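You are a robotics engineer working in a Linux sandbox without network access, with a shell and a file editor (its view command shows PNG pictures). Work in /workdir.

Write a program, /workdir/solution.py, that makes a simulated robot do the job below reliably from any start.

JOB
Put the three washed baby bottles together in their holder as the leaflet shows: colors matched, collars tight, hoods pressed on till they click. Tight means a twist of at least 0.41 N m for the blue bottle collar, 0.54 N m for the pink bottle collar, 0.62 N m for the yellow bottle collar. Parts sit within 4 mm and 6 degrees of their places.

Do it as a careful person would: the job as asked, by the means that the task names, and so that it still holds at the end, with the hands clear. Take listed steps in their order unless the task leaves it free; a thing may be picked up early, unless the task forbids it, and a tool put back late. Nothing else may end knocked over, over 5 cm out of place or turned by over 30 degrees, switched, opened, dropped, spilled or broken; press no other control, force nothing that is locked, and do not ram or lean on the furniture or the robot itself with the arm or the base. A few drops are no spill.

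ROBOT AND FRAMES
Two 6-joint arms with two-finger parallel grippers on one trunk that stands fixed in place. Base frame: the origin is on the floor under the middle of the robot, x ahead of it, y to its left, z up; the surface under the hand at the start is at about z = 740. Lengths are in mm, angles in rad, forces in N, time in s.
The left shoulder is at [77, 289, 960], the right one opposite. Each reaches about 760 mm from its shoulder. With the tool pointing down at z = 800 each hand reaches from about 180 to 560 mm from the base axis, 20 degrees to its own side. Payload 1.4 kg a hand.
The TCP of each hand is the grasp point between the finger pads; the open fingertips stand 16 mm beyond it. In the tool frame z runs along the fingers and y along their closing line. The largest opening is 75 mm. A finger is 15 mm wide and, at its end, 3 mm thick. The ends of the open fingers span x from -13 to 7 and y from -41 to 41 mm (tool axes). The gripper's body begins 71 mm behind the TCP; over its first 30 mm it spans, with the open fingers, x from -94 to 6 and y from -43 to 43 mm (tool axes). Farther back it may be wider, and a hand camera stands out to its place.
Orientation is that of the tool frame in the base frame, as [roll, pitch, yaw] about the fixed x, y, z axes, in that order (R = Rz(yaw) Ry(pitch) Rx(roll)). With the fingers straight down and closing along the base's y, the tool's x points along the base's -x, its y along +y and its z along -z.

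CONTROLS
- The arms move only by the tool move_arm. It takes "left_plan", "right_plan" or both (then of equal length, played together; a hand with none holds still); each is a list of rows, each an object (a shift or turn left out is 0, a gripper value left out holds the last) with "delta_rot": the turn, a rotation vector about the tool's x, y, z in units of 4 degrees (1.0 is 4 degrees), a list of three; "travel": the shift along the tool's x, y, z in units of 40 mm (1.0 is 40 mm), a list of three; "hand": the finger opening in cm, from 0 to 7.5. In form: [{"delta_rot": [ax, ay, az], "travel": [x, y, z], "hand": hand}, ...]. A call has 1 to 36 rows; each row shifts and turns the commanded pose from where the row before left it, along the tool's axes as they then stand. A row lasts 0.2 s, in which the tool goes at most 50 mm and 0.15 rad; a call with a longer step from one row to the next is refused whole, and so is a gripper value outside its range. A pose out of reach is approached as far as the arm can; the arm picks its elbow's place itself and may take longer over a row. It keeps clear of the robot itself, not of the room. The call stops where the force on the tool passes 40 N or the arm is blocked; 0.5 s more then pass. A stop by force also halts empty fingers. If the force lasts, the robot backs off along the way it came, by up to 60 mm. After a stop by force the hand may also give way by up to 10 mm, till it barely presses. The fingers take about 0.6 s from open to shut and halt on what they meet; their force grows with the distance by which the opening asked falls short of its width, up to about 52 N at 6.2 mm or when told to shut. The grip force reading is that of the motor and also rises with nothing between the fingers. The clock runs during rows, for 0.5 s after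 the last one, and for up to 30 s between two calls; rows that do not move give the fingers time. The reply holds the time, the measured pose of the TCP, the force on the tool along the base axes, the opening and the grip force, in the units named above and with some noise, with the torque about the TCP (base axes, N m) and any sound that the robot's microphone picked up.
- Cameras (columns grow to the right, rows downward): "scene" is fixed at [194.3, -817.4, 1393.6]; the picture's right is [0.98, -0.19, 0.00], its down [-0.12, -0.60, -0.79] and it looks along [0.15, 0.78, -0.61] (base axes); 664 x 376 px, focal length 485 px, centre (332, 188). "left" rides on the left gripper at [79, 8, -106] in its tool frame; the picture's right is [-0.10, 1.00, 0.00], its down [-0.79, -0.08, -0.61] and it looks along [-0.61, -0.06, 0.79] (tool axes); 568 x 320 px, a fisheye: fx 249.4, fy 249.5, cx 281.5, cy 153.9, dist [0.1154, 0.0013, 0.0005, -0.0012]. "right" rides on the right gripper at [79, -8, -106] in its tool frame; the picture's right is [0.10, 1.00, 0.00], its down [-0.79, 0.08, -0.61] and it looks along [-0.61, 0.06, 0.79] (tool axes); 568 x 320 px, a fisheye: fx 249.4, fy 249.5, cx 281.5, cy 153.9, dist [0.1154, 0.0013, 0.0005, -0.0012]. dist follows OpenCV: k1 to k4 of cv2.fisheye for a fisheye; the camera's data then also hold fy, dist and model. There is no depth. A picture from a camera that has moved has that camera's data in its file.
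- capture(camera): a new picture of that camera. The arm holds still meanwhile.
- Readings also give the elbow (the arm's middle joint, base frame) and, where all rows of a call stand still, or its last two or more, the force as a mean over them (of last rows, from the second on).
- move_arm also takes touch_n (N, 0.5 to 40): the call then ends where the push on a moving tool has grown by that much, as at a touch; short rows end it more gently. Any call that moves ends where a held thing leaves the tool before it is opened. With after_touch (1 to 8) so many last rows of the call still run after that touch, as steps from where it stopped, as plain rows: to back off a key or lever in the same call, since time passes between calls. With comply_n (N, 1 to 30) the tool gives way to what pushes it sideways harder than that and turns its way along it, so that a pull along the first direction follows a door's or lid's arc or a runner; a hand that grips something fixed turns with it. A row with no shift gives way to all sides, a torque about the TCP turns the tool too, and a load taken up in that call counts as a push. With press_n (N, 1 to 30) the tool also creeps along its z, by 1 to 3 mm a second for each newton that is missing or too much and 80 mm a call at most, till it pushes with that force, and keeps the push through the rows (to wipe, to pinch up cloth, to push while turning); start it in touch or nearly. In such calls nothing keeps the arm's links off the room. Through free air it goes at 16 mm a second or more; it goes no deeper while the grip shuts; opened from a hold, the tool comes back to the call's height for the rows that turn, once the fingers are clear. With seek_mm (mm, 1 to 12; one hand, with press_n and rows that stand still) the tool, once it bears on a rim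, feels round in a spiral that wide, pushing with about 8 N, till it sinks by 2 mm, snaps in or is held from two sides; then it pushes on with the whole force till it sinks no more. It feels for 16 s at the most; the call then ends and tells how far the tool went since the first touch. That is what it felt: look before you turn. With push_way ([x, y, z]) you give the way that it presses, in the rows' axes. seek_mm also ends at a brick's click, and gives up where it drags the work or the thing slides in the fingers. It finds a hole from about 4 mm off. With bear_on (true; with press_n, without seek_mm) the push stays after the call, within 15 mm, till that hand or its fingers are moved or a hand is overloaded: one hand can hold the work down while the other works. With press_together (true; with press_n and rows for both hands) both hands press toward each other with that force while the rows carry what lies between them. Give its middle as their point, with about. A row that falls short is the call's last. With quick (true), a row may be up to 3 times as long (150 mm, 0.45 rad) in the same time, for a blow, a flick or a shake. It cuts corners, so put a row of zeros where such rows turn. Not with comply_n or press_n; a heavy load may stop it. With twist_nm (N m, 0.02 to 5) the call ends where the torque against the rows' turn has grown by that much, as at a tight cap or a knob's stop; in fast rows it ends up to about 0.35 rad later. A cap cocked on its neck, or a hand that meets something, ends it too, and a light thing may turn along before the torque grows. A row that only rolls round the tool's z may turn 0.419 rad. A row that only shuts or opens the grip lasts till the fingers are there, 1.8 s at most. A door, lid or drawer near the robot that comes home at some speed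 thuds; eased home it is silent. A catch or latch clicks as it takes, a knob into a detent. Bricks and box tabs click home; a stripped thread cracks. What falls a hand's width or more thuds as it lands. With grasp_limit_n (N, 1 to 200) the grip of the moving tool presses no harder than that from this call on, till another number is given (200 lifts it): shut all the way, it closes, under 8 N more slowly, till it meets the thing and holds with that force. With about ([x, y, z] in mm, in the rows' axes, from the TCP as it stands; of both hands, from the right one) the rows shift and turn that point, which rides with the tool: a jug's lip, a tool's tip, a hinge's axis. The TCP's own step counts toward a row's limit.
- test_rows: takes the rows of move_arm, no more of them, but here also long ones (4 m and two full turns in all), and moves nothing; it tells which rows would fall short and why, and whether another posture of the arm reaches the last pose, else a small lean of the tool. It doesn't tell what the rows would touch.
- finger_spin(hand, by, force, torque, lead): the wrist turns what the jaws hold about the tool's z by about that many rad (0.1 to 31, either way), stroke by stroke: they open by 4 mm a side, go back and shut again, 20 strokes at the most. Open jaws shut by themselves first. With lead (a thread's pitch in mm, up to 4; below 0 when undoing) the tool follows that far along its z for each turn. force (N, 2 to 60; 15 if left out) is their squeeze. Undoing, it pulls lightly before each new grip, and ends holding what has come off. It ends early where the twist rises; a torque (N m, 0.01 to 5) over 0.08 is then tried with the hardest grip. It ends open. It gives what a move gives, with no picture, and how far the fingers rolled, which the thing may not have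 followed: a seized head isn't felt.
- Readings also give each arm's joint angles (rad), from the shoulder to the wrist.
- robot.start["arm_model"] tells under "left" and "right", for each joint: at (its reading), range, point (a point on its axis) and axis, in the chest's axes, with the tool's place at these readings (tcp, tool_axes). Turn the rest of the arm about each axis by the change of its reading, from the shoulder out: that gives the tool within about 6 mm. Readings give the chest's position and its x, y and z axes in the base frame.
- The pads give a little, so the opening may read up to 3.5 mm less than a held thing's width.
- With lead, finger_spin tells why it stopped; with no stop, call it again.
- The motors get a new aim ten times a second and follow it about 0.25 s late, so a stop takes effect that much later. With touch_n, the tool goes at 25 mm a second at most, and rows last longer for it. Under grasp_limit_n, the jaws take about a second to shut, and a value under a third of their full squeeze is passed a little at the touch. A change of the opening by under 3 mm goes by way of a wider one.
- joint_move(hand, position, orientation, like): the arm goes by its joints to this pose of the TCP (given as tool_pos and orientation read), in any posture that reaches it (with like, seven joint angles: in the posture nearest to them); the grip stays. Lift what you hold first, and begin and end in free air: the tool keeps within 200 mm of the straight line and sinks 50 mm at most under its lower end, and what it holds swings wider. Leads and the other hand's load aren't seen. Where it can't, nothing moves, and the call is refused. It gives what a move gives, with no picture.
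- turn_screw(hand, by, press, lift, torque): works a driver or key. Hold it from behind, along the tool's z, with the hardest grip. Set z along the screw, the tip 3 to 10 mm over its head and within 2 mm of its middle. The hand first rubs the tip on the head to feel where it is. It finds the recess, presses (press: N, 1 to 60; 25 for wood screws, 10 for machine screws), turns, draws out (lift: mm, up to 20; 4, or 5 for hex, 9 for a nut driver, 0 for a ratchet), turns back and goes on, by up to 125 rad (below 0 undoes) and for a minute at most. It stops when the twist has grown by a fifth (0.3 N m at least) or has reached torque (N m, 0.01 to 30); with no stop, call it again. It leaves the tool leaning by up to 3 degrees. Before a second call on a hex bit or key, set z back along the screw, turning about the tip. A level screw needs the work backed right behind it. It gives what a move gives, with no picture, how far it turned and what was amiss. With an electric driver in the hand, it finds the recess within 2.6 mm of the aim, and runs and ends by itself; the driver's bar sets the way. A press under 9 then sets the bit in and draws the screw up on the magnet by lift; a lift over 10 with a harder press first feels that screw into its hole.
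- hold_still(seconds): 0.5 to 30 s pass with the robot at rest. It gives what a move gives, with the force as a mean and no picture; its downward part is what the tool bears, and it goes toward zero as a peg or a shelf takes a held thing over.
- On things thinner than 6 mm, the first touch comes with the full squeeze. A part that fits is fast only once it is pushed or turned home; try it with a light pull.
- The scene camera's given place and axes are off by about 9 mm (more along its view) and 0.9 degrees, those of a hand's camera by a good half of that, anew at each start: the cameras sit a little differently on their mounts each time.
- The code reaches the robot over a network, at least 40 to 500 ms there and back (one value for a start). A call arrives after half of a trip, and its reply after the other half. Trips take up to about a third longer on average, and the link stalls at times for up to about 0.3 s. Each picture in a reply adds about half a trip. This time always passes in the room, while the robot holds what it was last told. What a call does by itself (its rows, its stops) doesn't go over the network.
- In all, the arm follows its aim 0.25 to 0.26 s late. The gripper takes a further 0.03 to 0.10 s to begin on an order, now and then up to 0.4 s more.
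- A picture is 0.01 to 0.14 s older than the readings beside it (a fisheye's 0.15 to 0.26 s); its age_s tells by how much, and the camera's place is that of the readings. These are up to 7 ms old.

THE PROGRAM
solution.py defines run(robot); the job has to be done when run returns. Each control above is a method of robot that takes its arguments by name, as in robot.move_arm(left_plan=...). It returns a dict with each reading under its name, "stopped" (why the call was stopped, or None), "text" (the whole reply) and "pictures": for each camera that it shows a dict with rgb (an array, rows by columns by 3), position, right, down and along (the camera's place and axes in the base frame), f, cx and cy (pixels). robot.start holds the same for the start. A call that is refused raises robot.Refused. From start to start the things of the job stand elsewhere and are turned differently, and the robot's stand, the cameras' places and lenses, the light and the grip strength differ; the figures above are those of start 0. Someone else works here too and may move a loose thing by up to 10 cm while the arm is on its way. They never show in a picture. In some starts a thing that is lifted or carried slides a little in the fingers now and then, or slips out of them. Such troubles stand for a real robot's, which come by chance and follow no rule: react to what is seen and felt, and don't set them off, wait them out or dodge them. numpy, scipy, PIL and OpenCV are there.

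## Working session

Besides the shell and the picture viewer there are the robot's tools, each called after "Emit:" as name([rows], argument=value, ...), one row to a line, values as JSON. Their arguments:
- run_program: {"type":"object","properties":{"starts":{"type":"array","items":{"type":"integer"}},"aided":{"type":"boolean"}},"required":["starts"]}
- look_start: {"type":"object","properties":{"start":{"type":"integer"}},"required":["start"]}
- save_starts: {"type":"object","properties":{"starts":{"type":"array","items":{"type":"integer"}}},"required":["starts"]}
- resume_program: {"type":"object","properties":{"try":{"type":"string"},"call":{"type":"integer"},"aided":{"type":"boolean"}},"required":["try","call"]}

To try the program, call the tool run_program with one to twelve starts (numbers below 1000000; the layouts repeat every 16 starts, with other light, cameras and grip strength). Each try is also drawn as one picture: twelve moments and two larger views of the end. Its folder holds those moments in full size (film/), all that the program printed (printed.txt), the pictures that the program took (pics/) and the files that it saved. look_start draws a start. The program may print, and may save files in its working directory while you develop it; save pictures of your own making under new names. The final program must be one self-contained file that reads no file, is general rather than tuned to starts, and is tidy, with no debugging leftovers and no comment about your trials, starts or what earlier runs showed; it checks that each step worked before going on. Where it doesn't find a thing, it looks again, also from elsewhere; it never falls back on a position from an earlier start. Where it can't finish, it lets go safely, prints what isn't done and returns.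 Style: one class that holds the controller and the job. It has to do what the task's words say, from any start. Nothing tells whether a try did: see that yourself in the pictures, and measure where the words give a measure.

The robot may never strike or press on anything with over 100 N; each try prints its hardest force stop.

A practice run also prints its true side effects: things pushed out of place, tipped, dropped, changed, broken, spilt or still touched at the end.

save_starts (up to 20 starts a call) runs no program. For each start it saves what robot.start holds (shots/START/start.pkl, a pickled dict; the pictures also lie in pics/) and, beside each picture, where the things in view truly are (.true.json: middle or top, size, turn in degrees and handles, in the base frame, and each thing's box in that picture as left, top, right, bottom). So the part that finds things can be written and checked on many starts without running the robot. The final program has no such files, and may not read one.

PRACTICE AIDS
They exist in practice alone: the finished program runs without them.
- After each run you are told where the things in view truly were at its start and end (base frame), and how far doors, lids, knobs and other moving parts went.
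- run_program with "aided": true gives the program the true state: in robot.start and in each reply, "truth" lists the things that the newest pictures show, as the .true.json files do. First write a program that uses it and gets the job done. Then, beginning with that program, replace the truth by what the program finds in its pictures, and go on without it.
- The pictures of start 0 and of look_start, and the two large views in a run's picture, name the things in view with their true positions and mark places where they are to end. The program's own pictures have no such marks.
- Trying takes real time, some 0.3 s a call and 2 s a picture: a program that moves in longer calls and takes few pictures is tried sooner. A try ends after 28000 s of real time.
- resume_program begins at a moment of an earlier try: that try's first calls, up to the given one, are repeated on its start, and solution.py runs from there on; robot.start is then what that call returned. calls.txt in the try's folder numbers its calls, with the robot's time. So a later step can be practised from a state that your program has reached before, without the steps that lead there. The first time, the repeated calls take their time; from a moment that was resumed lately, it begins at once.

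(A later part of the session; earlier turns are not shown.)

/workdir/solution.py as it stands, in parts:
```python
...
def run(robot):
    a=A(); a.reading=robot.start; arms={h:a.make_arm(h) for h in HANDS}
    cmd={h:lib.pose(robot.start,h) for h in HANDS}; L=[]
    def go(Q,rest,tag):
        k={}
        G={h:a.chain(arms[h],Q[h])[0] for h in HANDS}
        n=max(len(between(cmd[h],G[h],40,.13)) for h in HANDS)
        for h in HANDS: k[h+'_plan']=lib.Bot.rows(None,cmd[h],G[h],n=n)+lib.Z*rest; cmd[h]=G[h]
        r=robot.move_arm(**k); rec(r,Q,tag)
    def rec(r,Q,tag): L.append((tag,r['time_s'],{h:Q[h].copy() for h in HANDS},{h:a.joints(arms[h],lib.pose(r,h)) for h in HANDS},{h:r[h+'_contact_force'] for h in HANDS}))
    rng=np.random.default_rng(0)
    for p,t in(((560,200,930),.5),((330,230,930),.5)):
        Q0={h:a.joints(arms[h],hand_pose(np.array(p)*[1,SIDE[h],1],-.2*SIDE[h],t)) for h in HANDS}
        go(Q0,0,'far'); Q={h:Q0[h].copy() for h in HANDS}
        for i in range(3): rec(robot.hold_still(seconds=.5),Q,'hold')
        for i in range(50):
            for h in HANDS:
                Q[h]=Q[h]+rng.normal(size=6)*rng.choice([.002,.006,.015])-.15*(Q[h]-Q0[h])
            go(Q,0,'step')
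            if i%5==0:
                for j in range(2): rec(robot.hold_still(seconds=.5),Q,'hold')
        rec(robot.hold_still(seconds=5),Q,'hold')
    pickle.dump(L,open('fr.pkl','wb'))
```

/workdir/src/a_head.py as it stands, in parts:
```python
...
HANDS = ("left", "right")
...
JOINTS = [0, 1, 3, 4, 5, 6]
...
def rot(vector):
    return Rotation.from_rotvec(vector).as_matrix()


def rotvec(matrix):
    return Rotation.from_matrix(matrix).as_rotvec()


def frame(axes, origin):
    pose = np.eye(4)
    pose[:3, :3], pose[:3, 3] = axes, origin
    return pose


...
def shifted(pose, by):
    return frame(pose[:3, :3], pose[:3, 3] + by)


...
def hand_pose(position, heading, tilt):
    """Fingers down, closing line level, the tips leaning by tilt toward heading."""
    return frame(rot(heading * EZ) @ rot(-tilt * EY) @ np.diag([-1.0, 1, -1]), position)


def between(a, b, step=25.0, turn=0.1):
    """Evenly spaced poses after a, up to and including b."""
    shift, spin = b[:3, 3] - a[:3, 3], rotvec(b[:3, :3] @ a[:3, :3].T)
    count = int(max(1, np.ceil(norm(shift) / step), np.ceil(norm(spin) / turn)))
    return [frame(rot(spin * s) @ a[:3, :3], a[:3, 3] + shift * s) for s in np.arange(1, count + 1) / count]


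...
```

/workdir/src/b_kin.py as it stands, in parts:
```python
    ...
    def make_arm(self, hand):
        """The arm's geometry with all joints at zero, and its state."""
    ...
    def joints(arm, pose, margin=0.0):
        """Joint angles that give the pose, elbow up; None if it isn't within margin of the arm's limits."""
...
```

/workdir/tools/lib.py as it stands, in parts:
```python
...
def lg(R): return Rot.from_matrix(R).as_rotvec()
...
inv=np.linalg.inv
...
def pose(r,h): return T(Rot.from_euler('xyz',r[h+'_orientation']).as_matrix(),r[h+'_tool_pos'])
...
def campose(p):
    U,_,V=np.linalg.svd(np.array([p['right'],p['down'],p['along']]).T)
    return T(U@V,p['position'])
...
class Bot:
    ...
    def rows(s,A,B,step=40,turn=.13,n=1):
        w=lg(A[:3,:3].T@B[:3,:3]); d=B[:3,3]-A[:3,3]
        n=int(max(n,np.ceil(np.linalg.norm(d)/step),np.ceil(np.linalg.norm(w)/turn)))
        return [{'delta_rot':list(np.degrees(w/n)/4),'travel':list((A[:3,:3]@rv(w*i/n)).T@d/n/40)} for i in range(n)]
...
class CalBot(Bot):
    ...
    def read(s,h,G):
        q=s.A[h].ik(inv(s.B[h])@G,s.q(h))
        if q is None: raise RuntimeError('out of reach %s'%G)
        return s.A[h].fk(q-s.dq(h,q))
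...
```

```bash
cd /workdir; cat > /tmp/t.py <<'E'
import pickle, numpy as np
np.set_printoptions(precision=1,suppress=True,linewidth=200)
for s in (0,5):
  L=pickle.load(open(f'runs/017_start{s}/fr.pkl','rb'))
  if s==0:
   h='right'
   for i in range(0,34):
    tag,t,Q,q,F=L[i]; print('%-5s'%tag,'%5.1f'%t,'dcmd',(Q[h]-L[max(i-1,0)][2][h])*1e3,'dq',(q[h]-L[max(i-1,0)][3][h])*1e3,'lead',(Q[h]-q[h])*1e3)
  for h in('left','right'):
   for seg in (slice(4,75),slice(79,150)):
    Q=np.array([l[2][h] for l in L[seg]])*1e3; q=np.array([l[3][h] for l in L[seg]])*1e3; dq=np.diff(q,axis=0); lead=(Q-q)[1:]; dQ=np.diff(Q,axis=0)
    out=[]
    for j in range(6):
        p=lead[(dq[:,j]>2.5),j]; m=lead[dq[:,j]<-2.5,j]; out.append('%5.1f±%.1f %5.1f±%.1f'%(p.mean(),p.std(),m.mean(),m.std()))
    print(s,h[0],' | '.join(out))
    hold=np.array([l[0]=='hold' for l in L[seg]])[1:]; print('   hold dq sd',dq[hold].std(0))
E
python /tmp/t.py
```

```text
far     2.1 dcmd [0. 0. 0. 0. 0. 0.] dq [0. 0. 0. 0. 0. 0.] lead [ -8.5   3.2   3.7  -8.   -6.3 -10.5]
hold    3.3 dcmd [0. 0. 0. 0. 0. 0.] dq [ 0.  -0.  -0.4  0.4  0.   0. ] lead [ -8.5   3.2   4.1  -8.4  -6.3 -10.5]
hold    4.5 dcmd [0. 0. 0. 0. 0. 0.] dq [-0.   0.5 -0.8  0.3 -0.  -0. ] lead [ -8.5   2.8   4.9  -8.7  -6.3 -10.4]
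hold    5.6 dcmd [0. 0. 0. 0. 0. 0.] dq [0. 0. 0. 0. 0. 0.] lead [ -8.5   2.8   4.9  -8.7  -6.3 -10.4]
step    6.6 dcmd [  5.7  -4.2  -7.6  -3.7   0.2 -14. ] dq [  1.8  -1.8  -0.5  -6.7  -1.7 -17.6] lead [-4.6  0.4 -2.2 -5.7 -4.3 -6.7]
hold    7.7 dcmd [0. 0. 0. 0. 0. 0.] dq [-0.9  1.2 -5.3  3.   0.5  0.9] lead [-3.7 -0.8  3.1 -8.8 -4.8 -7.7]
hold    8.9 dcmd [0. 0. 0. 0. 0. 0.] dq [-0.1 -1.7  3.4 -3.7 -0.  -0. ] lead [-3.7  0.9 -0.3 -5.  -4.8 -7.6]
step    9.7 dcmd [-1.6  8.8 -2.9  2.7  5.4  2.7] dq [-1.   1.2 -3.7  0.5 -0.5 -0.8] lead [-4.3  8.5  0.5 -2.9  1.1 -4.1]
step   10.7 dcmd [ 0.5 -0.3  2.3 -1.1 -1.1  3.3] dq [ 0.4  0.7  3.4 -2.1  2.2  0.4] lead [-4.3  7.6 -0.6 -1.9 -2.2 -1.2]
step   11.5 dcmd [ 21.2  28.8  28.2  20.1   4.7 -16.9] dq [15.6 20.8 21.8 12.3 -1.1 -9.6] lead [ 1.4 15.6  5.8  5.8  3.5 -8.5]
step   12.4 dcmd [-5.2 -5.8 -5.4  0.8 -2.4  4.4] dq [-2.8  2.5 -3.3  6.8 -1.2 -0.8] lead [-1.   7.2  3.8 -0.2  2.4 -3.4]
step   13.3 dcmd [ 12.  -13.4  25.1 -22.6 -10.9  17.1] dq [ 7.5 -0.9 13.  -9.  -2.4  9.4] lead [  3.5  -5.2  15.9 -13.8  -6.1   4.3]
hold   14.4 dcmd [0. 0. 0. 0. 0. 0.] dq [ 1.6 -0.4  1.9 -1.5  2.7  1.5] lead [  1.8  -4.8  14.  -12.4  -8.8   2.9]
hold   15.6 dcmd [0. 0. 0. 0. 0. 0.] dq [0. 0. 0. 0. 0. 0.] lead [  1.8  -4.8  14.  -12.4  -8.8   2.9]
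step   16.4 dcmd [  4.6   6.6  13.4 -10.7  26.   -3.8] dq [ 3.3 -0.3 16.6 -7.5 10.4 -1.6] lead [  3.1   2.1  10.8 -15.6   6.8   0.6]
step   17.4 dcmd [-25.7 -24.1  -0.5  17.   -5.7 -15. ] dq [-17.1  -2.9   4.    3.7  -1.  -11. ] lead [ -5.5 -19.1   6.4  -2.3   2.   -3.4]
step   18.2 dcmd [ -0.1  -0.6  -4.9  10.1 -13.8  24.7] dq [ 0.4 -3.4  5.   5.7 -3.1 14.9] lead [ -5.9 -16.3  -3.5   2.1  -8.7   6.4]
step   19.2 dcmd [ -2.   -0.9 -10.   -1.3  -1.5  -2.4] dq [ -2.3   0.4 -12.6   7.3  -3.3   1.5] lead [ -5.6 -17.6  -0.9  -6.5  -6.8   2.5]
step   20.1 dcmd [  5.5 -13.4   1.7   0.4   2.4   2.2] dq [ 1.6 -8.7  0.6 -0.9 -0.2 -0.3] lead [ -1.7 -22.4   0.2  -5.2  -4.2   5. ]
hold   21.3 dcmd [0. 0. 0. 0. 0. 0.] dq [-0.6 -1.7  2.  -2.4 -2.7 -1.5] lead [ -1.  -20.7  -1.8  -2.9  -1.5   6.5]
hold   22.4 dcmd [0. 0. 0. 0. 0. 0.] dq [ 0.  -0.  -0.3  0.4  0.   0. ] lead [ -1.  -20.7  -1.5  -3.2  -1.5   6.5]
step   23.3 dcmd [-2.8  2.9 -7.6 -2.7 -0.5 -3.3] dq [-1.5 -0.9 -1.2 -2.9  1.2  0.4] lead [ -2.3 -16.8  -7.9  -3.1  -3.2   2.8]
step   24.3 dcmd [-2.3  6.  -4.9 -1.1 -3.4  3.5] dq [-0.4  1.6 -4.6  0.1 -1.6  5. ] lead [ -4.2 -12.5  -8.2  -4.3  -5.    1.2]
step   25.2 dcmd [-23.6  16.9 -33.1  -4.7  -3.  -16. ] dq [-25.8  -1.9 -36.3  -2.8  -4.5 -13.9] lead [-1.9  6.3 -5.  -6.2 -3.4 -0.9]
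step   26.0 dcmd [ -0.8 -12.8  -6.9   6.1   0.2   0.3] dq [-0.3 -0.9 -0.3  0.1  0.8  1.5] lead [ -2.4  -5.6 -11.7  -0.3  -4.   -2. ]
step   26.9 dcmd [-7.4  5.2  6.8 -4.2  1.5 -5.8] dq [-2.7  1.5  0.3 -1.8  0.7 -2.4] lead [-7.2 -1.9 -5.1 -2.6 -3.2 -5.5]
hold   28.1 dcmd [0. 0. 0. 0. 0. 0.] dq [-0.2  0.4 -1.   0.6 -0.1 -0.2] lead [-6.9 -2.3 -4.1 -3.3 -3.1 -5.2]
hold   29.2 dcmd [0. 0. 0. 0. 0. 0.] dq [ 0.  -0.  -0.4  0.4  0.   0. ] lead [-6.9 -2.3 -3.8 -3.6 -3.1 -5.2]
step   30.0 dcmd [ 11.8  -0.1  -7.5 -13.7  46.3   1.7] dq [  3.3  -1.5  -1.7 -10.4  33.5  -2.3] lead [ 1.5 -0.8 -9.6 -6.9  9.7 -1.3]
step   30.9 dcmd [-1.3 -6.  -2.1 -7.5  0.6 12.1] dq [ 0.  -0.9  1.1 -5.1  3.9  3.6] lead [  0.2  -5.8 -12.9  -9.3   6.4   7.3]
step   31.7 dcmd [-0.3  6.1 -0.6 13.  -5.5 -1.5] dq [ 3.   2.7 -4.9  2.3  2.4  4.4] lead [-3.1 -2.5 -8.6  1.4 -1.6  1.4]
step   32.6 dcmd [ 13.9  12.8  -7.6   3.  -18.4  36.2] dq [  6.1  -1.2  -3.1   0.1 -15.3  29.7] lead [  4.7  11.5 -13.    4.3  -4.7   7.9]
step   33.4 dcmd [ -3.1 -23.1  -8.8  41.4  12.5 -16.1] dq [ -0.1  -0.1 -16.2  39.3   4.3  -7.8] lead [  1.7 -11.5  -5.6   6.4   3.5  -0.4]
hold   34.5 dcmd [0. 0. 0. 0. 0. 0.] dq [ 0.   0.   0.8 -0.8  0.   0. ] lead [  1.7 -11.5  -6.4   7.2   3.5  -0.4]
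0 l   2.5±2.9  -4.3±2.5 |   5.6±8.2 -16.8±7.3 |  -0.6±7.6  -1.0±6.2 |  -0.8±3.4  -2.5±4.2 |   5.8±3.1  -3.9±4.6 |   4.5±3.1  -5.9±2.4
   hold dq sd [0.5 0.6 0.9 0.8 1.3 0.9]
0 l   1.5±2.9  -4.5±3.4 |   3.6±1.4  -7.2±4.2 |   3.1±3.2  -8.9±2.4 |   7.3±4.1  -6.1±3.0 |   3.6±3.0  -4.0±5.4 |   1.6±2.1  -4.7±5.2
   hold dq sd [1.  0.4 0.5 0.6 1.3 0.7]
0 r   2.3±2.7  -3.7±2.0 |   8.4±11.1 -18.7±2.3 |   3.4±5.4  -2.3±5.4 |   1.2±5.8  -6.0±4.1 |   3.3±4.6  -5.6±2.2 |   4.4±2.3  -3.9±2.8
   hold dq sd [0.5 0.6 1.6 1.3 0.9 0.6]
0 r   2.3±3.2  -0.7±2.3 |   5.3±3.2  -8.1±3.7 |   6.3±4.1  -7.4±4.0 |   5.4±3.8  -9.9±2.7 |   4.8±5.8  -1.1±4.2 |   8.1±3.6  -0.9±4.0
   hold dq sd [0.5 0.3 0.4 0.3 0.8 0.8]
5 l   2.8±2.0  -2.9±2.2 |  12.4±2.2 -15.8±3.3 |   2.1±3.5  -2.9±5.4 |  -0.1±4.3  -2.4±4.2 |   3.9±4.3  -5.0±3.2 |   4.6±3.1  -4.3±2.7
   hold dq sd [0.2 0.7 1.3 1.3 0.2 0.4]
5 l   0.4±2.4  -3.7±2.2 |   3.7±3.3  -7.4±2.8 |   8.7±3.9 -11.0±5.8 |   5.9±3.5  -6.1±1.7 |   3.0±3.7  -5.7±3.4 |   2.4±4.1  -5.1±2.8
   hold dq sd [0.7 0.5 0.7 0.7 0.9 0.9]
5 r   3.0±2.6  -2.8±2.4 |  13.6±5.0 -10.7±10.0 |   1.5±7.3  -4.8±5.4 |   0.7±4.7  -3.9±3.5 |   4.9±1.9  -4.4±2.5 |   4.8±2.3  -5.4±2.7
   hold dq sd [0.7 1.1 2.8 1.6 0.9 0.7]
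5 r   3.9±1.7   1.2±3.2 |   4.2±2.5  -7.3±3.1 |   3.6±7.2  -7.7±1.7 |   5.9±3.1  -7.0±2.5 |   6.0±3.5  -0.5±3.9 |   6.2±2.1  -3.3±1.7
   hold dq sd [0.6 0.3 0.5 0.3 0.9 0.6]
```

```bash
cd /workdir; cat > /tmp/t.py <<'E'
import sys; sys.path.insert(0,'/workdir/tools')
import lib, pickle, time
exec(open('/workdir/src/a_head.py').read()+'class A:\n'+open('/workdir/src/b_kin.py').read())
np.set_printoptions(precision=1,suppress=True,linewidth=200)
D=pickle.load(open('/workdir/runs/004_start0/log.pkl','rb'))
a=A(); a.reading=D['start']
for h in HANDS:
    arm=a.make_arm(h); G=[]
    S=[p for p in D['shots'] if p['cam']==h]
    M=[inv(lib.pose(p['read'],h))@lib.campose(p) for p in S]; M=frame(rot(np.median([rotvec(m[:3,:3]) for m in M],0)),np.median([m[:3,3] for m in M],0))
    qc=np.array([a.joints(arm,lib.campose(p)@inv(M)) for p in S]); qp=np.array([a.joints(arm,lib.pose(p['read'],h)) for p in S]); qj=np.array([p['read'][h+'_joint angles'] for p in S])[:,JOINTS]
    f=lambda d:(np.median(d,0)*1e3,np.median(abs(d-np.median(d,0)),0)*1.48e3)
    print('cam-pose',*f(qc-qp),'cam-joints',*f(qc-qj),'pose-joints',*f(qp-qj))
print([ (n,len(k.get('left_plan',k.get('right_plan',[])))) for n,k,r in D['log'][:12]])
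for run in ('015_start0','009_start0'):
  D=pickle.load(open(f'/workdir/runs/{run}/log.pkl','rb')); h='left'; arm=a.make_arm(h)
  for n,k,r in D['log'][:34 if run[:3]=='009' else 0]:
    if h+'_tool_pos' in r: print(n,list(k),r[h+'_tool_pos'],r[h+'_orientation'],r[h+'_joint angles'])
E
python /tmp/t.py
```

```text
cam-pose [-0.2  1.2 -1.3  0.7 -0.   0.2] [2.1 2.  2.4 1.5 0.9 1.9] cam-joints [-0.3  0.4 -0.5  0.4 -0.5 -0.4] [1.9 1.8 2.4 1.3 0.5 1.6] pose-joints [-0.2 -0.4  0.7 -0.2 -0.4 -0.1] [0.8 1.2 1.3 0.8 0.9 0.7]
cam-pose [ 0.2 -0.4  0.8  0.1 -0.1  0.2] [1.1 1.6 2.  1.4 0.7 1.4] cam-joints [ 0.4 -0.1  1.4 -0.9  0.3  0.4] [1.3 1.5 1.8 0.7 0.8 1. ] pose-joints [ 0.4  0.3  0.5 -0.9  0.2  0.3] [0.9 0.9 1.1 1.2 0.9 0.6]
[('start', 0), ('capture', 0), ('move_arm', 9), ('capture', 0), ('move_arm', 7), ('capture', 0), ('move_arm', 14), ('capture', 0), ('move_arm', 6), ('capture', 0), ('move_arm', 9), ('capture', 0)]
start [] [282.7, 417.8, 1000.3] [-3.133, 0.009, -2.749] [-0.478, 0.086, 0.0, 1.655, 1.395, 1.562, -0.086]
move_arm ['right_plan'] [282.7, 417.8, 1000.3] [-3.133, 0.009, -2.749] [-0.478, 0.086, 0.0, 1.655, 1.395, 1.562, -0.086]
move_arm ['right_plan'] [282.7, 417.8, 1000.4] [-3.133, 0.009, -2.749] [-0.478, 0.086, 0.0, 1.655, 1.395, 1.562, -0.086]
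move_arm ['right_plan'] [282.7, 417.9, 1000.4] [-3.133, 0.009, -2.749] [-0.478, 0.086, 0.0, 1.655, 1.395, 1.562, -0.086]
move_arm ['right_plan'] [282.8, 417.9, 1000.4] [-3.135, 0.009, -2.749] [-0.478, 0.086, 0.0, 1.655, 1.395, 1.562, -0.086]
move_arm ['right_plan'] [282.8, 417.9, 1000.4] [-3.135, 0.009, -2.749] [-0.478, 0.086, 0.0, 1.655, 1.395, 1.562, -0.086]
move_arm ['right_plan'] [282.8, 417.9, 1000.4] [-3.135, 0.009, -2.749] [-0.478, 0.086, 0.0, 1.655, 1.395, 1.562, -0.086]
move_arm ['right_plan'] [282.8, 417.9, 1000.4] [-3.135, 0.009, -2.749] [-0.478, 0.086, 0.0, 1.655, 1.395, 1.562, -0.086]
move_arm ['right_plan'] [282.8, 418.0, 1000.4] [-3.135, 0.009, -2.749] [-0.478, 0.086, 0.0, 1.655, 1.395, 1.562, -0.086]
move_arm ['right_plan'] [282.8, 418.0, 1000.4] [-3.135, 0.009, -2.749] [-0.478, 0.086, 0.0, 1.655, 1.395, 1.562, -0.086]
move_arm ['right_plan'] [282.8, 418.0, 1000.4] [-3.135, 0.009, -2.749] [-0.478, 0.086, 0.0, 1.655, 1.395, 1.562, -0.086]
move_arm ['right_plan'] [282.8, 418.0, 1000.4] [-3.135, 0.009, -2.749] [-0.478, 0.086, 0.0, 1.655, 1.395, 1.562, -0.086]
move_arm ['right_plan'] [282.8, 418.0, 1000.4] [-3.135, 0.009, -2.749] [-0.478, 0.086, 0.0, 1.655, 1.395, 1.562, -0.086]
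move_arm ['right_plan'] [282.8, 418.1, 1000.4] [-3.135, 0.009, -2.749] [-0.478, 0.086, 0.0, 1.655, 1.395, 1.562, -0.086]
move_arm ['right_plan'] [282.8, 418.1, 1000.4] [-3.135, 0.009, -2.749] [-0.478, 0.086, 0.0, 1.655, 1.395, 1.562, -0.086]
move_arm ['right_plan'] [282.8, 418.1, 1000.4] [-3.135, 0.009, -2.749] [-0.478, 0.086, 0.0, 1.655, 1.395, 1.562, -0.086]
move_arm ['right_plan'] [282.9, 418.1, 1000.4] [-3.135, 0.009, -2.749] [-0.478, 0.086, 0.0, 1.655, 1.395, 1.562, -0.086]
move_arm ['right_plan'] [282.9, 418.1, 1000.5] [-3.135, 0.009, -2.749] [-0.478, 0.086, 0.0, 1.653, 1.395, 1.562, -0.086]
move_arm ['right_plan'] [282.9, 418.1, 1000.5] [-3.135, 0.009, -2.749] [-0.478, 0.086, 0.0, 1.653, 1.395, 1.562, -0.086]
move_arm ['right_plan'] [282.9, 418.1, 1000.5] [-3.135, 0.009, -2.749] [-0.478, 0.086, 0.0, 1.653, 1.395, 1.562, -0.086]
move_arm ['right_plan'] [282.9, 418.2, 1000.5] [-3.134, 0.009, -2.747] [-0.478, 0.086, 0.0, 1.653, 1.395, 1.562, -0.086]
move_arm ['right_plan'] [282.9, 418.2, 1000.5] [-3.134, 0.009, -2.747] [-0.478, 0.086, 0.0, 1.653, 1.395, 1.562, -0.086]
move_arm ['right_plan'] [282.9, 418.2, 1000.5] [-3.134, 0.009, -2.747] [-0.478, 0.086, 0.0, 1.653, 1.395, 1.562, -0.086]
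move_arm ['right_plan'] [282.9, 418.2, 1000.5] [-3.134, 0.009, -2.747] [-0.478, 0.086, 0.0, 1.653, 1.395, 1.562, -0.086]
move_arm ['right_plan'] [282.9, 418.2, 1000.5] [-3.134, 0.009, -2.747] [-0.478, 0.086, 0.0, 1.653, 1.395, 1.562, -0.086]
move_arm ['right_plan'] [282.9, 418.2, 1000.5] [-3.134, 0.009, -2.747] [-0.478, 0.086, 0.0, 1.653, 1.395, 1.562, -0.086]
```

```bash
cd /workdir; python - <<'E'
s=open('solution.py').read()
s=s.replace("def go(Q,rest,tag):","def go(Q,rest,tag,n0=1):").replace("n=max(len(between(cmd[h],G[h],40,.13)) for h in HANDS)","n=max(n0,*[len(between(cmd[h],G[h],40,.13)) for h in HANDS])")
s=s.replace("for i in range(50):","for i in range(36):").replace("rng.choice([.002,.006,.015])","rng.choice([0,.002,.006,.015])")
s=s.replace("""            go(Q,0,'step')
            if i%5==0:
                for j in range(2): rec(robot.hold_still(seconds=.5),Q,'hold')""","""            go(Q,(0,2,6)[i%3],'step%d'%(i%3),4)
            for j in range(2): rec(robot.hold_still(seconds=.5),Q,'hold')""").replace("-.15*(Q[h]-Q0[h])","")
open('solution.py','w').write(s)
E
cat > /tmp/t.py <<'E'
import pickle, numpy as np
np.set_printoptions(precision=1,suppress=True,linewidth=200)
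for s in (0,):
  L=pickle.load(open(f'runs/018_start{s}/fr.pkl','rb'))
  for h in('left','right'):
    q=np.array([l[3][h] for l in L])*1e3; Q=np.array([l[2][h] for l in L])*1e3
    for k in range(3):
        I=np.array([i for i,l in enumerate(L) if l[0]=='step%d'%k]); print(h,k,'hold1',(q[I+1]-q[I]).std(0),'hold2',(q[I+2]-q[I+1]).std(0))
  h='right'; I=[i for i,l in enumerate(L) if l[0][:4]=='step']
  for i in I[:18]+I[36:50]: print(L[i][0],'dcmd',Q[i]-Q[i-1],'dq',q[i+2]-q[i-1],'lead',Q[i]-q[i+2])
E
```

```text
(no output)
```

Emit:
run_program(starts=[0])

```text
start 0: the program ran to its end; ended at 333 s after 226 calls; force stops 0; side effects: none; picture: runs/018_start0/film.png
truly, at the start (base frame, mm): bottle holder middle [501.0, -95.0, 758.0], turned -89.0 degrees; blue baby bottle middle [439.0, 88.0, 792.0], turned -38.0 degrees; bottle vent middle [370.0, -307.0, 789.0], turned -80.0 degrees; bottle nipple middle [220.0, 149.0, 758.0], turned 20.0 degrees; pink baby bottle middle [583.0, 171.0, 792.0], turned -73.0 degrees; bottle vent middle [427.0, -298.0, 789.0], turned -80.0 degrees; bottle nipple middle [597.0, -29.0, 758.0], turned 174.0 degrees; yellow baby bottle middle [342.0, -176.0, 792.0], turned 7.0 degrees; bottle vent middle [484.0, -288.0, 789.0], turned -80.0 degrees; bottle nipple middle [363.0, -389.0, 758.0], turned 122.0 degrees; blue bottle collar middle [268.0, -185.0, 750.0], turned -93.0 degrees; blue bottle hood middle [257.0, -358.0, 764.0], turned -27.0 degrees; pink bottle collar middle [308.0, 111.0, 750.0], turned -109.0 degrees; pink bottle hood middle [414.0, -114.0, 764.0], turned 4.0 degrees; yellow bottle collar middle [317.0, -15.0, 750.0], turned -86.0 degrees; yellow bottle hood middle [398.0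, -20.0, 764.0], turned -25.0 degrees
truly, at the end (base frame, mm): bottle holder middle [501.0, -95.0, 758.0], turned -89.0 degrees; blue baby bottle middle [439.0, 88.0, 792.0], turned -38.0 degrees; bottle vent middle [370.0, -307.0, 789.0], turned -80.0 degrees; bottle nipple middle [220.0, 149.0, 758.0], turned 20.0 degrees; pink baby bottle middle [583.0, 171.0, 792.0], turned -73.0 degrees; bottle vent middle [427.0, -298.0, 789.0], turned -80.0 degrees; bottle nipple middle [597.0, -29.0, 758.0], turned 174.0 degrees; yellow baby bottle middle [342.0, -176.0, 792.0], turned 7.0 degrees; bottle vent middle [484.0, -288.0, 789.0], turned -80.0 degrees; bottle nipple middle [363.0, -389.0, 758.0], turned 122.0 degrees; blue bottle collar middle [268.0, -185.0, 750.0], turned -93.0 degrees; blue bottle hood middle [257.0, -358.0, 764.0], turned -27.0 degrees; pink bottle collar middle [308.0, 111.0, 750.0], turned -109.0 degrees; pink bottle hood middle [414.0, -114.0, 764.0], turned 4.0 degrees; yellow bottle collar middle [317.0, -15.0, 750.0], turned -86.0 degrees; yellow bottle hood middle [398.0, -20.0, 764.0], turned -25.0 degrees
```

```bash
cd /workdir; python /tmp/t.py
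```

```text
left 0 hold1 [0.9 0.8 0.9 1.  1.2 0.9] hold2 [0.3 0.3 0.6 0.5 0.6 0.6]
left 1 hold1 [0.2 0.5 0.8 0.6 0.3 0.3] hold2 [0.2 0.9 1.1 0.9 0.6 0.5]
left 2 hold1 [0.3 0.6 0.7 0.7 2.2 0.5] hold2 [0.1 0.3 0.4 0.3 0.1 0.1]
right 0 hold1 [0.4 0.6 1.  1.  0.3 0.4] hold2 [0.3 0.4 0.7 0.6 0.2 0.3]
right 1 hold1 [0.6 0.7 0.9 0.9 0.8 0.7] hold2 [0.2 0.7 1.  1.  0.3 0.4]
right 2 hold1 [0.1 0.5 0.7 0.6 0.1 0.1] hold2 [0.4 0.6 0.8 0.8 0.6 0.5]
step0 dcmd [  5.7  -4.2  -7.6  -3.7   0.2 -14. ] dq [ -0.1  -1.6   0.1  -4.5  -2.7 -14.1] lead [ -2.7   0.1  -2.8  -7.9  -3.3 -10.2]
step1 dcmd [-0.3  2.7 -1.3  0.7  1.8  0.2] dq [-0.1 -0.2  0.6 -1.4 -0.  -0.1] lead [ -2.8   3.   -4.7  -5.8  -1.4 -10. ]
step2 dcmd [0. 0. 0. 0. 0. 0.] dq [-0.7  0.6 -1.4  0.8 -0.3 -0.6] lead [-2.1  2.4 -3.3 -6.5 -1.1 -9.4]
step0 dcmd [ 21.9  29.4  27.   19.7   5.4 -18.1] dq [ 18.   12.6  24.8   4.4   0.9 -18.9] lead [ 1.7 19.2 -1.   8.7  3.4 -8.6]
step1 dcmd [0. 0. 0. 0. 0. 0.] dq [0.1 0.2 0.2 0.6 0.1 0.1] lead [ 1.6 19.  -1.2  8.1  3.3 -8.7]
step2 dcmd [ 15.1  -9.3  27.3 -19.8  -9.9  14. ] dq [16.7  4.2 24.8 -8.8 -2.5  4. ] lead [-0.   5.5  1.4 -2.8 -4.1  1.4]
step0 dcmd [ 3.8  3.5  7.8 -4.5 10.1 -1.7] dq [ 2.3  0.1  4.4 -1.5  3.2  0.2] lead [ 1.5  9.   4.8 -5.9  2.8 -0.5]
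step1 dcmd [-20.1 -21.    7.5  14.8  -2.5 -16.1] dq [-13.   -0.6   8.7   2.8   0.5  -8.3] lead [ -5.6 -11.5   3.7   6.2  -0.1  -8.3]
step2 dcmd [ 0.7 -0.5  1.2  4.2 -4.6  8.5] dq [-0.9 -1.8  6.1  0.7 -2.2 -0.9] lead [ -4.  -10.2  -1.2   9.6  -2.4   1.1]
step0 dcmd [0. 0. 0. 0. 0. 0.] dq [-0.2 -0.6  0.6  0.  -0.1 -0.1] lead [-3.8 -9.6 -1.8  9.6 -2.4  1.2]
step1 dcmd [ 2.3 -4.7  2.5  0.7  0.8  0.7] dq [ 0.9 -0.5  0.4  0.1  0.4  0.9] lead [ -2.5 -13.8   0.2  10.2  -1.9   1.1]
step2 dcmd [0. 0. 0. 0. 0. 0.] dq [-0.1 -1.   1.3 -0.3 -0.  -0.1] lead [ -2.4 -12.8  -1.   10.5  -1.9   1.2]
step0 dcmd [-0.5  3.6 -0.1  0.2 -3.   3.3] dq [ 1.3 -0.7  3.9  3.8  1.   3.8] lead [-4.1 -8.5 -5.1  6.8 -5.8  0.7]
step1 dcmd [-22.1  15.4 -29.   -3.6  -3.1 -15.6] dq [-20.9   2.  -24.3   3.3  -4.5 -10.6] lead [-5.3  4.9 -9.8 -0.  -4.3 -4.4]
step2 dcmd [ -2.8 -11.7  -7.8   6.5  -0.3  -1.7] dq [-4.4 -1.3 -7.   3.4 -2.8 -1.1] lead [ -3.8  -5.4 -10.6   3.1  -1.9  -4.9]
step0 dcmd [-9.6  4.4  4.8 -2.9  1.  -7.8] dq [-7.6  0.3  0.3 -0.7  0.6 -5.1] lead [-5.9 -1.4 -6.   1.  -1.5 -7.7]
step1 dcmd [  8.5  -0.1  -8.4 -13.   46.   -1.2] dq [  3.4  -2.3   4.  -18.7  37.4  -5.6] lead [ -0.8   0.8 -18.4   6.6   7.1  -3.2]
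step2 dcmd [-2.8 -6.  -4.2 -8.8  7.2  9.5] dq [-0.1  0.7 -5.8 -1.2 11.   2.7] lead [ -3.5  -5.9 -16.8  -1.    3.3   3.7]
step0 dcmd [  8.4  -2.4  -1.5 -23.4   2.8   3.3] dq [ 6.3 -0.3 -0.3 -9.   7.1  6. ] lead [-4.  -0.9 -2.4 -9.1 -1.3 -3.1]
step1 dcmd [ 20.3   0.  -11.9   2.1   3.3 -10.1] dq [17.7  1.  -2.4 -3.6  1.4 -7.4] lead [ -1.4  -1.9 -11.9  -3.4   0.6  -5.8]
step2 dcmd [  6.8 -25.4 -10.9  18.5   4.5  -0.1] dq [  9.5 -28.6  -6.8   9.6   4.7   1.3] lead [ -4.1   1.3 -16.1   5.5   0.4  -7.3]
step0 dcmd [ 19.5 -14.5  28.9  28.2 -25.7  -2.1] dq [ 21.5 -13.7  14.5  22.5 -13.8   0.3] lead [ -6.1   0.5  -1.7  11.2 -11.6  -9.7]
step1 dcmd [ 4.3 -1.5 21.7  9.4  5.5 -5. ] dq [ 2.  -2.3 22.5 14.9  0.1 -2.4] lead [ -3.8   1.3  -2.5   5.8  -6.2 -12.3]
step2 dcmd [0. 0. 0. 0. 0. 0.] dq [ 0.1 -0.3  0.6 -0.3  0.1  0.1] lead [ -3.9   1.6  -3.1   6.1  -6.2 -12.4]
step0 dcmd [  2.5  -7.5   1.1  -1.9 -11.4   5.8] dq [ 5.6 -7.7  2.   0.6 -1.4  0.4] lead [ -7.    1.8  -4.    3.5 -16.2  -7. ]
step1 dcmd [ 8.2  3.2  6.4 -2.9  4.6 -0.3] dq [4.4 2.1 1.  0.9 0.4 1.3] lead [ -3.1   2.9   1.4  -0.3 -12.   -8.7]
step2 dcmd [-10.3  20.  -18.7  -2.3   5.2  -1.6] dq [-6.5  4.4 -0.3 -1.2 -1.8 -3. ] lead [ -7.   18.5 -17.1  -1.4  -5.   -7.3]
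step0 dcmd [ 0.2 -7.5  3.9 -0.1 -6.2 -9.1] dq [ 4.3  4.4 -1.5  0.3  1.9 -4. ] lead [-11.1   6.6 -11.7  -1.7 -13.1 -12.4]
step1 dcmd [ 4.6  1.3  4.7 -8.1 -2.6  1.6] dq [-3.3 -0.6  0.1 -6.9 -8.3 -4.9] lead [-3.3  8.5 -7.1 -2.9 -7.4 -5.9]
step2 dcmd [ 2.9  9.3 10.9  0.6  5.4  5.4] dq [ 3.5  6.2  3.5 -0.6  2.8  2.4] lead [-3.9 11.7  0.3 -1.7 -4.8 -2.9]
step0 dcmd [0.1 2.5 0.7 1.  1.8 3.5] dq [3.3 1.  2.2 0.9 2.4 1.2] lead [-7.1 13.2 -1.2 -1.6 -5.3 -0.7]
step1 dcmd [0. 0. 0. 0. 0. 0.] dq [ 0.3 -0.1  2.9 -2.8  0.1  0.3] lead [-7.4 13.3 -4.1  1.2 -5.5 -0.9]
```

```bash
cd /workdir; cat > solution.py <<'E'
import sys; sys.path.insert(0,'/workdir/tools')
import lib, pickle
exec(open('/workdir/src/a_head.py').read()+'class A:\n'+open('/workdir/src/b_kin.py').read())
def run(robot):
    np.set_printoptions(precision=1,suppress=True,linewidth=200)
    a=A(); a.reading=robot.start; h='right'; arm=a.make_arm(h); S=SimpleNamespace(cmd=lib.pose(robot.start,h))
    def go(G,n,tag):
        r=robot.move_arm(right_plan=lib.Bot.rows(None,S.cmd,G,n=n)+lib.Z); S.cmd=G; P0=lib.pose(r,h)
        r=robot.hold_still(seconds=.5); P=lib.pose(r,h)
        print(tag,'lead',G[:3,3]-P[:3,3],rotvec(G[:3,:3]@P[:3,:3].T)*1e3,'jl',(a.joints(arm,G)-a.joints(arm,P))*1e3,'late',P[:3,3]-P0[:3,3])
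    go(hand_pose([500,-300,960],0,.5),1,'far')
    for i in range(6): go(shifted(S.cmd,[0,0,-.01]),1,'tiny1')
    for i in range(6): go(shifted(S.cmd,[0,0,-.04]),4,'tiny4')
    for i in range(14): go(shifted(S.cmd,[0,0,-3]),1,'z')
    for i in range(14): go(shifted(S.cmd,[0,1,0]),1,'y')
    for i in range(14): go(shifted(S.cmd,[1,0,0]),1,'x')
E
```

```text
(no output)
```

Emit:
run_program(starts=[0])

```text
start 0: the program ran to its end; ended at 127 s after 110 calls; force stops 0; side effects: none; picture: runs/019_start0/film.png
truly, at the start (base frame, mm): bottle holder middle [501.0, -95.0, 758.0], turned -89.0 degrees; blue baby bottle middle [439.0, 88.0, 792.0], turned -38.0 degrees; bottle vent middle [370.0, -307.0, 789.0], turned -80.0 degrees; bottle nipple middle [220.0, 149.0, 758.0], turned 20.0 degrees; pink baby bottle middle [583.0, 171.0, 792.0], turned -73.0 degrees; bottle vent middle [427.0, -298.0, 789.0], turned -80.0 degrees; bottle nipple middle [597.0, -29.0, 758.0], turned 174.0 degrees; yellow baby bottle middle [342.0, -176.0, 792.0], turned 7.0 degrees; bottle vent middle [484.0, -288.0, 789.0], turned -80.0 degrees; bottle nipple middle [363.0, -389.0, 758.0], turned 122.0 degrees; blue bottle collar middle [268.0, -185.0, 750.0], turned -93.0 degrees; blue bottle hood middle [257.0, -358.0, 764.0], turned -27.0 degrees; pink bottle collar middle [308.0, 111.0, 750.0], turned -109.0 degrees; pink bottle hood middle [414.0, -114.0, 764.0], turned 4.0 degrees; yellow bottle collar middle [317.0, -15.0, 750.0], turned -86.0 degrees; yellow bottle hood middle [398.0, -20.0, 764.0], turned -25.0 degrees
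truly, at the end (base frame, mm): bottle holder middle [501.0, -95.0, 758.0], turned -89.0 degrees; blue baby bottle middle [439.0, 88.0, 792.0], turned -38.0 degrees; bottle vent middle [370.0, -307.0, 789.0], turned -80.0 degrees; bottle nipple middle [220.0, 149.0, 758.0], turned 20.0 degrees; pink baby bottle middle [583.0, 171.0, 792.0], turned -73.0 degrees; bottle vent middle [427.0, -298.0, 789.0], turned -80.0 degrees; bottle nipple middle [597.0, -29.0, 758.0], turned 174.0 degrees; yellow baby bottle middle [342.0, -176.0, 792.0], turned 7.0 degrees; bottle vent middle [484.0, -288.0, 789.0], turned -80.0 degrees; bottle nipple middle [363.0, -389.0, 758.0], turned 122.0 degrees; blue bottle collar middle [268.0, -185.0, 750.0], turned -93.0 degrees; blue bottle hood middle [257.0, -358.0, 764.0], turned -27.0 degrees; pink bottle collar middle [308.0, 111.0, 750.0], turned -109.0 degrees; pink bottle hood middle [414.0, -114.0, 764.0], turned 4.0 degrees; yellow bottle collar middle [317.0, -15.0, 750.0], turned -86.0 degrees; yellow bottle hood middle [398.0, -20.0, 764.0], turned -25.0 degrees
 -1.    3. ] late [-0.1  0.  -0.1]
y lead [-1.2  1.4 -6.6] [ 2.3  8.  -0.3] jl [  2.6   7.3  14.  -13.4  -0.6   3.7] late [ 0.   0.  -0.1]
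y lead [-1.1  2.  -6.4] [ 2.3  8.  -2.3] jl [  4.3   7.6  12.9 -12.4   1.2   7. ] late [ 0.   0.1 -0.1]
y lead [-1.   1.9 -6. ] [ 3.1  6.  -1.9] jl [  3.6   6.   14.  -14.1  -0.2   6.4] late [ 0.   0.1 -0.1]
y lead [-0.9  2.1 -6.2] [ 1.4  6.  -4.8] jl [  5.2   6.6  14.  -14.6   3.5   9.5] late [ 0.   0.1 -0.1]
y lead [-0.3  1.4 -5.5] [ 1.4  6.  -4.8] jl [  3.4   8.3   8.9 -11.1   2.7   7.9] late [-0.1  0.  -0.2]
y lead [-0.3  1.1 -5.3] [-0.5  4.  -5.9] jl [  3.6   6.6  11.1 -13.6   4.9   8.1] late [-0.1  0.1 -0.1]
y lead [-0.3  1.3 -5.3] [-0.5  4.  -5.9] jl [  4.1   6.6  11.1 -13.6   5.2   8.5] late [ 0.   0.1 -0.1]
y lead [-0.1  0.8 -5. ] [-1.4  4.  -6.4] jl [  3.2   7.1   9.2 -12.1   5.7   7.8] late [ 0.   0.1 -0.1]
y lead [ 0.1  1.4 -4.8] [-1.4  4.  -6.4] jl [  4.7   7.8   7.4 -11.    6.5   9.1] late [ 0.   0.  -0.1]
y lead [ 0.3  0.8 -4.6] [-1.4  3.  -6.4] jl [  3.2   7.5   7.3 -11.6   5.7   7.7] late [-0.1  0.1 -0.1]
y lead [ 0.4  0.9 -4.2] [-3.2  3.  -6.3] jl [ 4.2  7.6  5.5 -9.9  7.7  7.7] late [0.  0.1 0. ]
x lead [ 1.8  0.7 -3.6] [-3.2  1.  -7.3] jl [ 3.7 10.7 -0.7 -8.8  8.   8.1] late [0.  0.  0.1]
x lead [ 2.3  0.5 -3.1] [-3.2  1.  -7.3] jl [ 3.1 12.2 -4.8 -6.2  7.7  7.7] late [ 0.   0.1 -0.1]
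x lead [ 2.9  0.6 -2.5] [-3.2 -1.  -7.3] jl [ 3.3 12.3 -6.9 -6.3  7.9  7.8] late [0.1 0.  0.1]
x lead [ 1.4 -0.4 -3.4] [-3.2  2.  -5.3] jl [ 0.7  9.7 -0.5 -7.   5.6  3.8] late [0.  0.  0.1]
x lead [ 2.2 -0.5 -3.2] [-3.2  2.  -7.3] jl [ 0.6 12.5 -5.3 -5.   6.5  5.5] late [0.1 0.  0. ]
x lead [ 2.2 -0.4 -2.8] [-3.2  4.  -7.3] jl [ 0.8 13.9 -9.5 -0.2  6.6  5.7] late [0.  0.  0.1]
x lead [ 1.9 -0.6 -2.3] [-3.2  4.  -7.3] jl [ 0.4 12.3 -9.4  1.2  6.3  5.3] late [0.  0.1 0.1]
x lead [ 0.4 -0.6 -3.6] [-3.2  8.  -7.3] jl [ 0.4 10.9 -3.5  0.7  6.3  5.4] late [0.1 0.  0. ]
x lead [ 0.  -0.9 -3.8] [-3.2 10.  -7.3] jl [-0.3 11.1 -3.7  2.7  5.9  4.8] late [0.  0.2 0. ]
x lead [ 0.5 -0.8 -3.2] [-3.2 10.  -7.3] jl [-0.1 12.6 -8.2  5.7  6.   5. ] late [0.1 0.  0.1]
x lead [ 0.  -0.7 -3.5] [-3.2 10.  -7.3] jl [ 0.2 10.9 -4.7  3.9  6.1  5.2] late [0.1 0.  0. ]
x lead [ 0.7 -0.8 -2.6] [-3.2  8.  -7.3] jl [-0.1 11.3 -8.2  5.1  6.   4.9] late [0.1 0.  0. ]
x lead [ 0.  -0.5 -3.8] [-3.2 10.  -5.3] jl [ 0.5 11.2 -3.9  2.8  5.3  3.7] late [0.  0.  0.1]
x lead [ 0.6 -0.8 -3.3] [-3.2 10.  -7.3] jl [-0.1 13.1 -8.6  5.7  6.   5. ] late [0. 0. 0.]
```

```bash
cd /workdir; head -31 runs/019_start0/printed.txt | cut -c1-130
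```

```text
far lead [ 4.4 -1.5 -0.4] [ 2.3 -6.   2.8] jl [ -5.   12.  -12.9  -5.1  -5.7  -5.8] late [0.1 0.  0. ]
tiny1 lead [ 4.3 -1.4 -0.5] [ 2.3 -6.   2.8] jl [ -4.8  11.7 -12.   -5.7  -5.6  -5.6] late [ 0.1 -0.1  0. ]
tiny1 lead [ 4.1 -1.3 -0.6] [ 2.3 -4.   2.8] jl [ -4.5  12.7 -13.6  -3.2  -5.5  -5.4] late [ 0.1 -0.1  0. ]
tiny1 lead [ 4.  -1.2 -0.7] [ 2.3 -4.   2.8] jl [ -4.3  12.3 -12.6  -3.7  -5.4  -5.2] late [ 0.1 -0.1  0. ]
tiny1 lead [ 3.9 -1.3 -0.8] [ 2.3 -4.   2.8] jl [ -4.5  12.  -11.7  -4.3  -5.5  -5.4] late [0.1 0.  0. ]
tiny1 lead [ 3.8 -1.2 -0.9] [ 2.3 -4.   2.8] jl [ -4.3  11.6 -10.8  -4.8  -5.4  -5.2] late [0.1 0.  0.1]
tiny1 lead [ 3.7 -1.1 -1. ] [ 2.3 -4.   2.8] jl [ -4.   11.2 -10.2  -5.   -5.3  -4.9] late [ 0.1 -0.1  0. ]
tiny4 lead [ 3.5 -1.1 -1.1] [ 3.2 -3.   3.3] jl [ -4.5  11.3 -10.1  -4.2  -6.5  -5.3] late [0.1 0.  0. ]
tiny4 lead [ 3.4 -0.9 -1.1] [ 3.2 -3.   3.3] jl [-3.9 11.  -9.5 -4.5 -6.2 -4.9] late [ 0.1 -0.1  0. ]
tiny4 lead [ 3.3 -0.9 -1.2] [ 3.2 -3.   3.3] jl [-3.9 10.6 -8.8 -4.8 -6.2 -4.9] late [0. 0. 0.]
tiny4 lead [ 3.1 -0.8 -1.3] [ 3.2 -3.   3.3] jl [-3.7  9.8 -7.2 -5.6 -6.1 -4.6] late [0.1 0.  0. ]
tiny4 lead [ 3.  -0.8 -1.4] [ 3.2 -3.   3.3] jl [-3.7  9.4 -6.5 -5.9 -6.1 -4.6] late [0.1 0.  0. ]
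tiny4 lead [ 2.9 -0.7 -1.5] [ 3.2 -3.   3.3] jl [-3.4  9.1 -5.5 -6.6 -6.  -4.4] late [0. 0. 0.]
z lead [ 1.4 -0.5 -4.7] [3.2 4.  5.3] jl [-3.1 10.3  3.4 -9.8 -6.8 -5.9] late [0. 0. 0.]
z lead [ 0.2 -0.5 -5.8] [3.2 8.  3.3] jl [-2.9  9.6  7.5 -9.1 -5.8 -4. ] late [ 0.   0.  -0.1]
z lead [ 0.6 -0.2 -6.2] [3.2 8.  3.3] jl [ -2.2  11.5   6.5 -10.   -5.4  -3.3] late [ 0.   0.  -0.1]
z lead [-0.3 -0.6 -8.2] [ 3.2 10.   3.3] jl [ -3.2  10.7  15.  -15.7  -5.9  -4.2] late [-0.1  0.  -0.1]
z lead [-0.2 -0.4 -7.3] [ 3.2 10.   3.3] jl [ -2.7  11.   11.  -12.   -5.7  -3.7] late [-0.1  0.  -0.2]
z lead [-0.2 -0.5 -8. ] [ 3.2 10.   3.3] jl [ -2.9  11.5  13.  -14.6  -5.8  -3.9] late [-0.1  0.  -0.1]
z lead [-0.2 -0.6 -8. ] [ 3.2 10.   3.3] jl [ -3.2  11.8  12.7 -14.5  -5.9  -4.2] late [ 0.   0.  -0.1]
z lead [-0.4 -0.7 -7.9] [ 3.2 10.   3.3] jl [ -3.4  11.3  13.  -14.4  -6.   -4.4] late [-0.1  0.  -0.1]
z lead [-0.3 -0.8 -7.6] [ 3.2 10.   3.3] jl [ -3.7  11.8  11.2 -13.   -6.2  -4.6] late [ 0.   0.  -0.1]
z lead [-0.1 -0.6 -7.3] [ 3.2 10.   3.3] jl [ -3.2  12.6   8.9 -11.5  -5.9  -4.2] late [ 0.   0.  -0.2]
z lead [-0.7 -0.6 -7.2] [ 3.2 10.   3.3] jl [ -3.2  10.5  11.4 -11.9  -5.9  -4.2] late [ 0.1 -0.3 -0.3]
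z lead [-0.9 -0.8 -8.2] [ 3.2 10.   3.3] jl [ -3.7  10.7  15.2 -15.9  -6.2  -4.6] late [ 0.   0.  -0.1]
z lead [-1.  -0.4 -7.6] [ 3.2 10.   3.3] jl [ -2.7  10.2  13.5 -13.7  -5.7  -3.7] late [-0.1  0.   0. ]
z lead [-1.3 -0.5 -8.2] [ 3.2 10.   3.3] jl [ -2.9   9.7  16.5 -16.3  -5.8  -3.9] late [-0.1  0.  -0.1]
y lead [-1.   0.2 -7.4] [3.2 8.  3.3] jl [ -1.2   8.6  15.5 -16.1  -5.   -2.4] late [-0.2  0.8  0. ]
y lead [-1.4  0.4 -7. ] [2.3 8.  1.7] jl [ -0.1   6.8  16.3 -15.2  -2.9  -0.4] late [ 0.  -0.2 -0.2]
y lead [-1.2  1.1 -6.7] [ 2.3  8.  -0.3] jl [  1.8   7.4  14.4 -13.8  -1.    3. ] late [-0.1  0.  -0.1]
y lead [-1.2  1.4 -6.6] [ 2.3  8.  -0.3] jl [  2.6   7.3  14.  -13.4  -0.6   3.7] late [ 0.   0.  -0.1]
```

```bash
cd /workdir; cat > /tmp/t.py <<'E'
import sys; sys.path.insert(0,'/workdir/tools')
from lib import *
np.set_printoptions(precision=4,suppress=True,linewidth=200)
D=pickle.load(open('/workdir/runs/015_start0/log.pkl','rb'))
for p in D['shots'][6:16]:
    h=p['cam']; C=campose(p); P=pose(p['read'],h); M=inv(P)@C
    print(h,p['position'],Rot.from_matrix(C[:3,:3]).as_euler('xyz'),p['read'][h+'_tool_pos'],p['read'][h+'_orientation'],M[:3,3].round(2),lg(M[:3,:3]))
O=np.array([r[h+'_orientation'] for n,k,r in D['log'] for h in('left','right') if h+'_orientation' in r]); Q=np.array([r[h+'_joint angles'] for n,k,r in D['log'] for h in('left','right') if h+'_orientation' in r])
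for X in (O[:,1],O[:,2],Q[:,0],Q[:,3]): print(np.bincount(np.rint(abs(np.diff(X[1::2]))*1000).astype(int))[:12])
E
python /tmp/t.py
```

```text
left [333.5 112.5 892.4] [ 1.149  -0.0789  0.2948] [363.7, -5.6, 944.7] [-3.075, 1.333, 1.951] [  79.3     8.75 -105.97] [-0.4991 -0.5464  1.6013]
left [333.1 112.4 892.2] [ 1.1489 -0.0768  0.2959] [363.4, -5.7, 944.7] [-3.065, 1.333, 1.964] [  79.45    9.18 -105.95] [-0.4972 -0.5481  1.6013]
left [332.7 112.3 892.3] [ 1.1489 -0.0758  0.2972] [363.2, -5.7, 944.8] [-3.061, 1.333, 1.969] [  79.43    9.15 -105.91] [-0.4973 -0.5479  1.6013]
left [332.4 112.3 892.5] [ 1.1489 -0.0753  0.2983] [363.2, -5.7, 944.9] [-3.059, 1.333, 1.972] [  79.35    9.01 -106.02] [-0.4973 -0.5478  1.6013]
left [333.  112.7 892.5] [ 1.1486 -0.0769  0.297 ] [363.7, -5.3, 944.7] [-3.065, 1.334, 1.963] [  79.08    8.64 -106.13] [-0.4983 -0.5459  1.6017]
left [337.6 115.3 893.9] [ 1.1514 -0.086   0.2954] [367.3, -3.0, 945.9] [-3.105, 1.331, 1.923] [  79.32    9.07 -105.87] [-0.4989 -0.5468  1.6014]
left [344.1 116.5 895.7] [ 1.152  -0.0957  0.2874] [372.4, -2.1, 947.5] [3.138, 1.332, 1.878] [  79.09    9.27 -105.87] [-0.4963 -0.5476  1.6016]
left [350.8 118.  897.1] [ 1.158  -0.1049  0.268 ] [377.0, -1.4, 948.2] [3.098, 1.327, 1.82] [  79.08    8.68 -105.95] [-0.4958 -0.5465  1.6014]
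left [354.4 117.9 895.9] [ 1.1588 -0.0993  0.2104] [373.5, -3.3, 946.8] [3.122, 1.325, 1.786] [  79.17    9.31 -106.25] [-0.4967 -0.5477  1.6013]
left [358.4 118.6 895.8] [ 1.1598 -0.0994  0.1561] [371.3, -3.7, 946.9] [3.121, 1.324, 1.729] [  79.55    8.72 -106.44] [-0.4981 -0.5461  1.6014]
[21  9 15  4 12  7  5  9  3  5  2  1]
[18 15 23  7  3  5  3  3  1  4  0  1]
[45  1 26  9  3  9  2  3  1  3  0  0]
[30  5  8  1  3  7  1  7  1  1  1  4]
```

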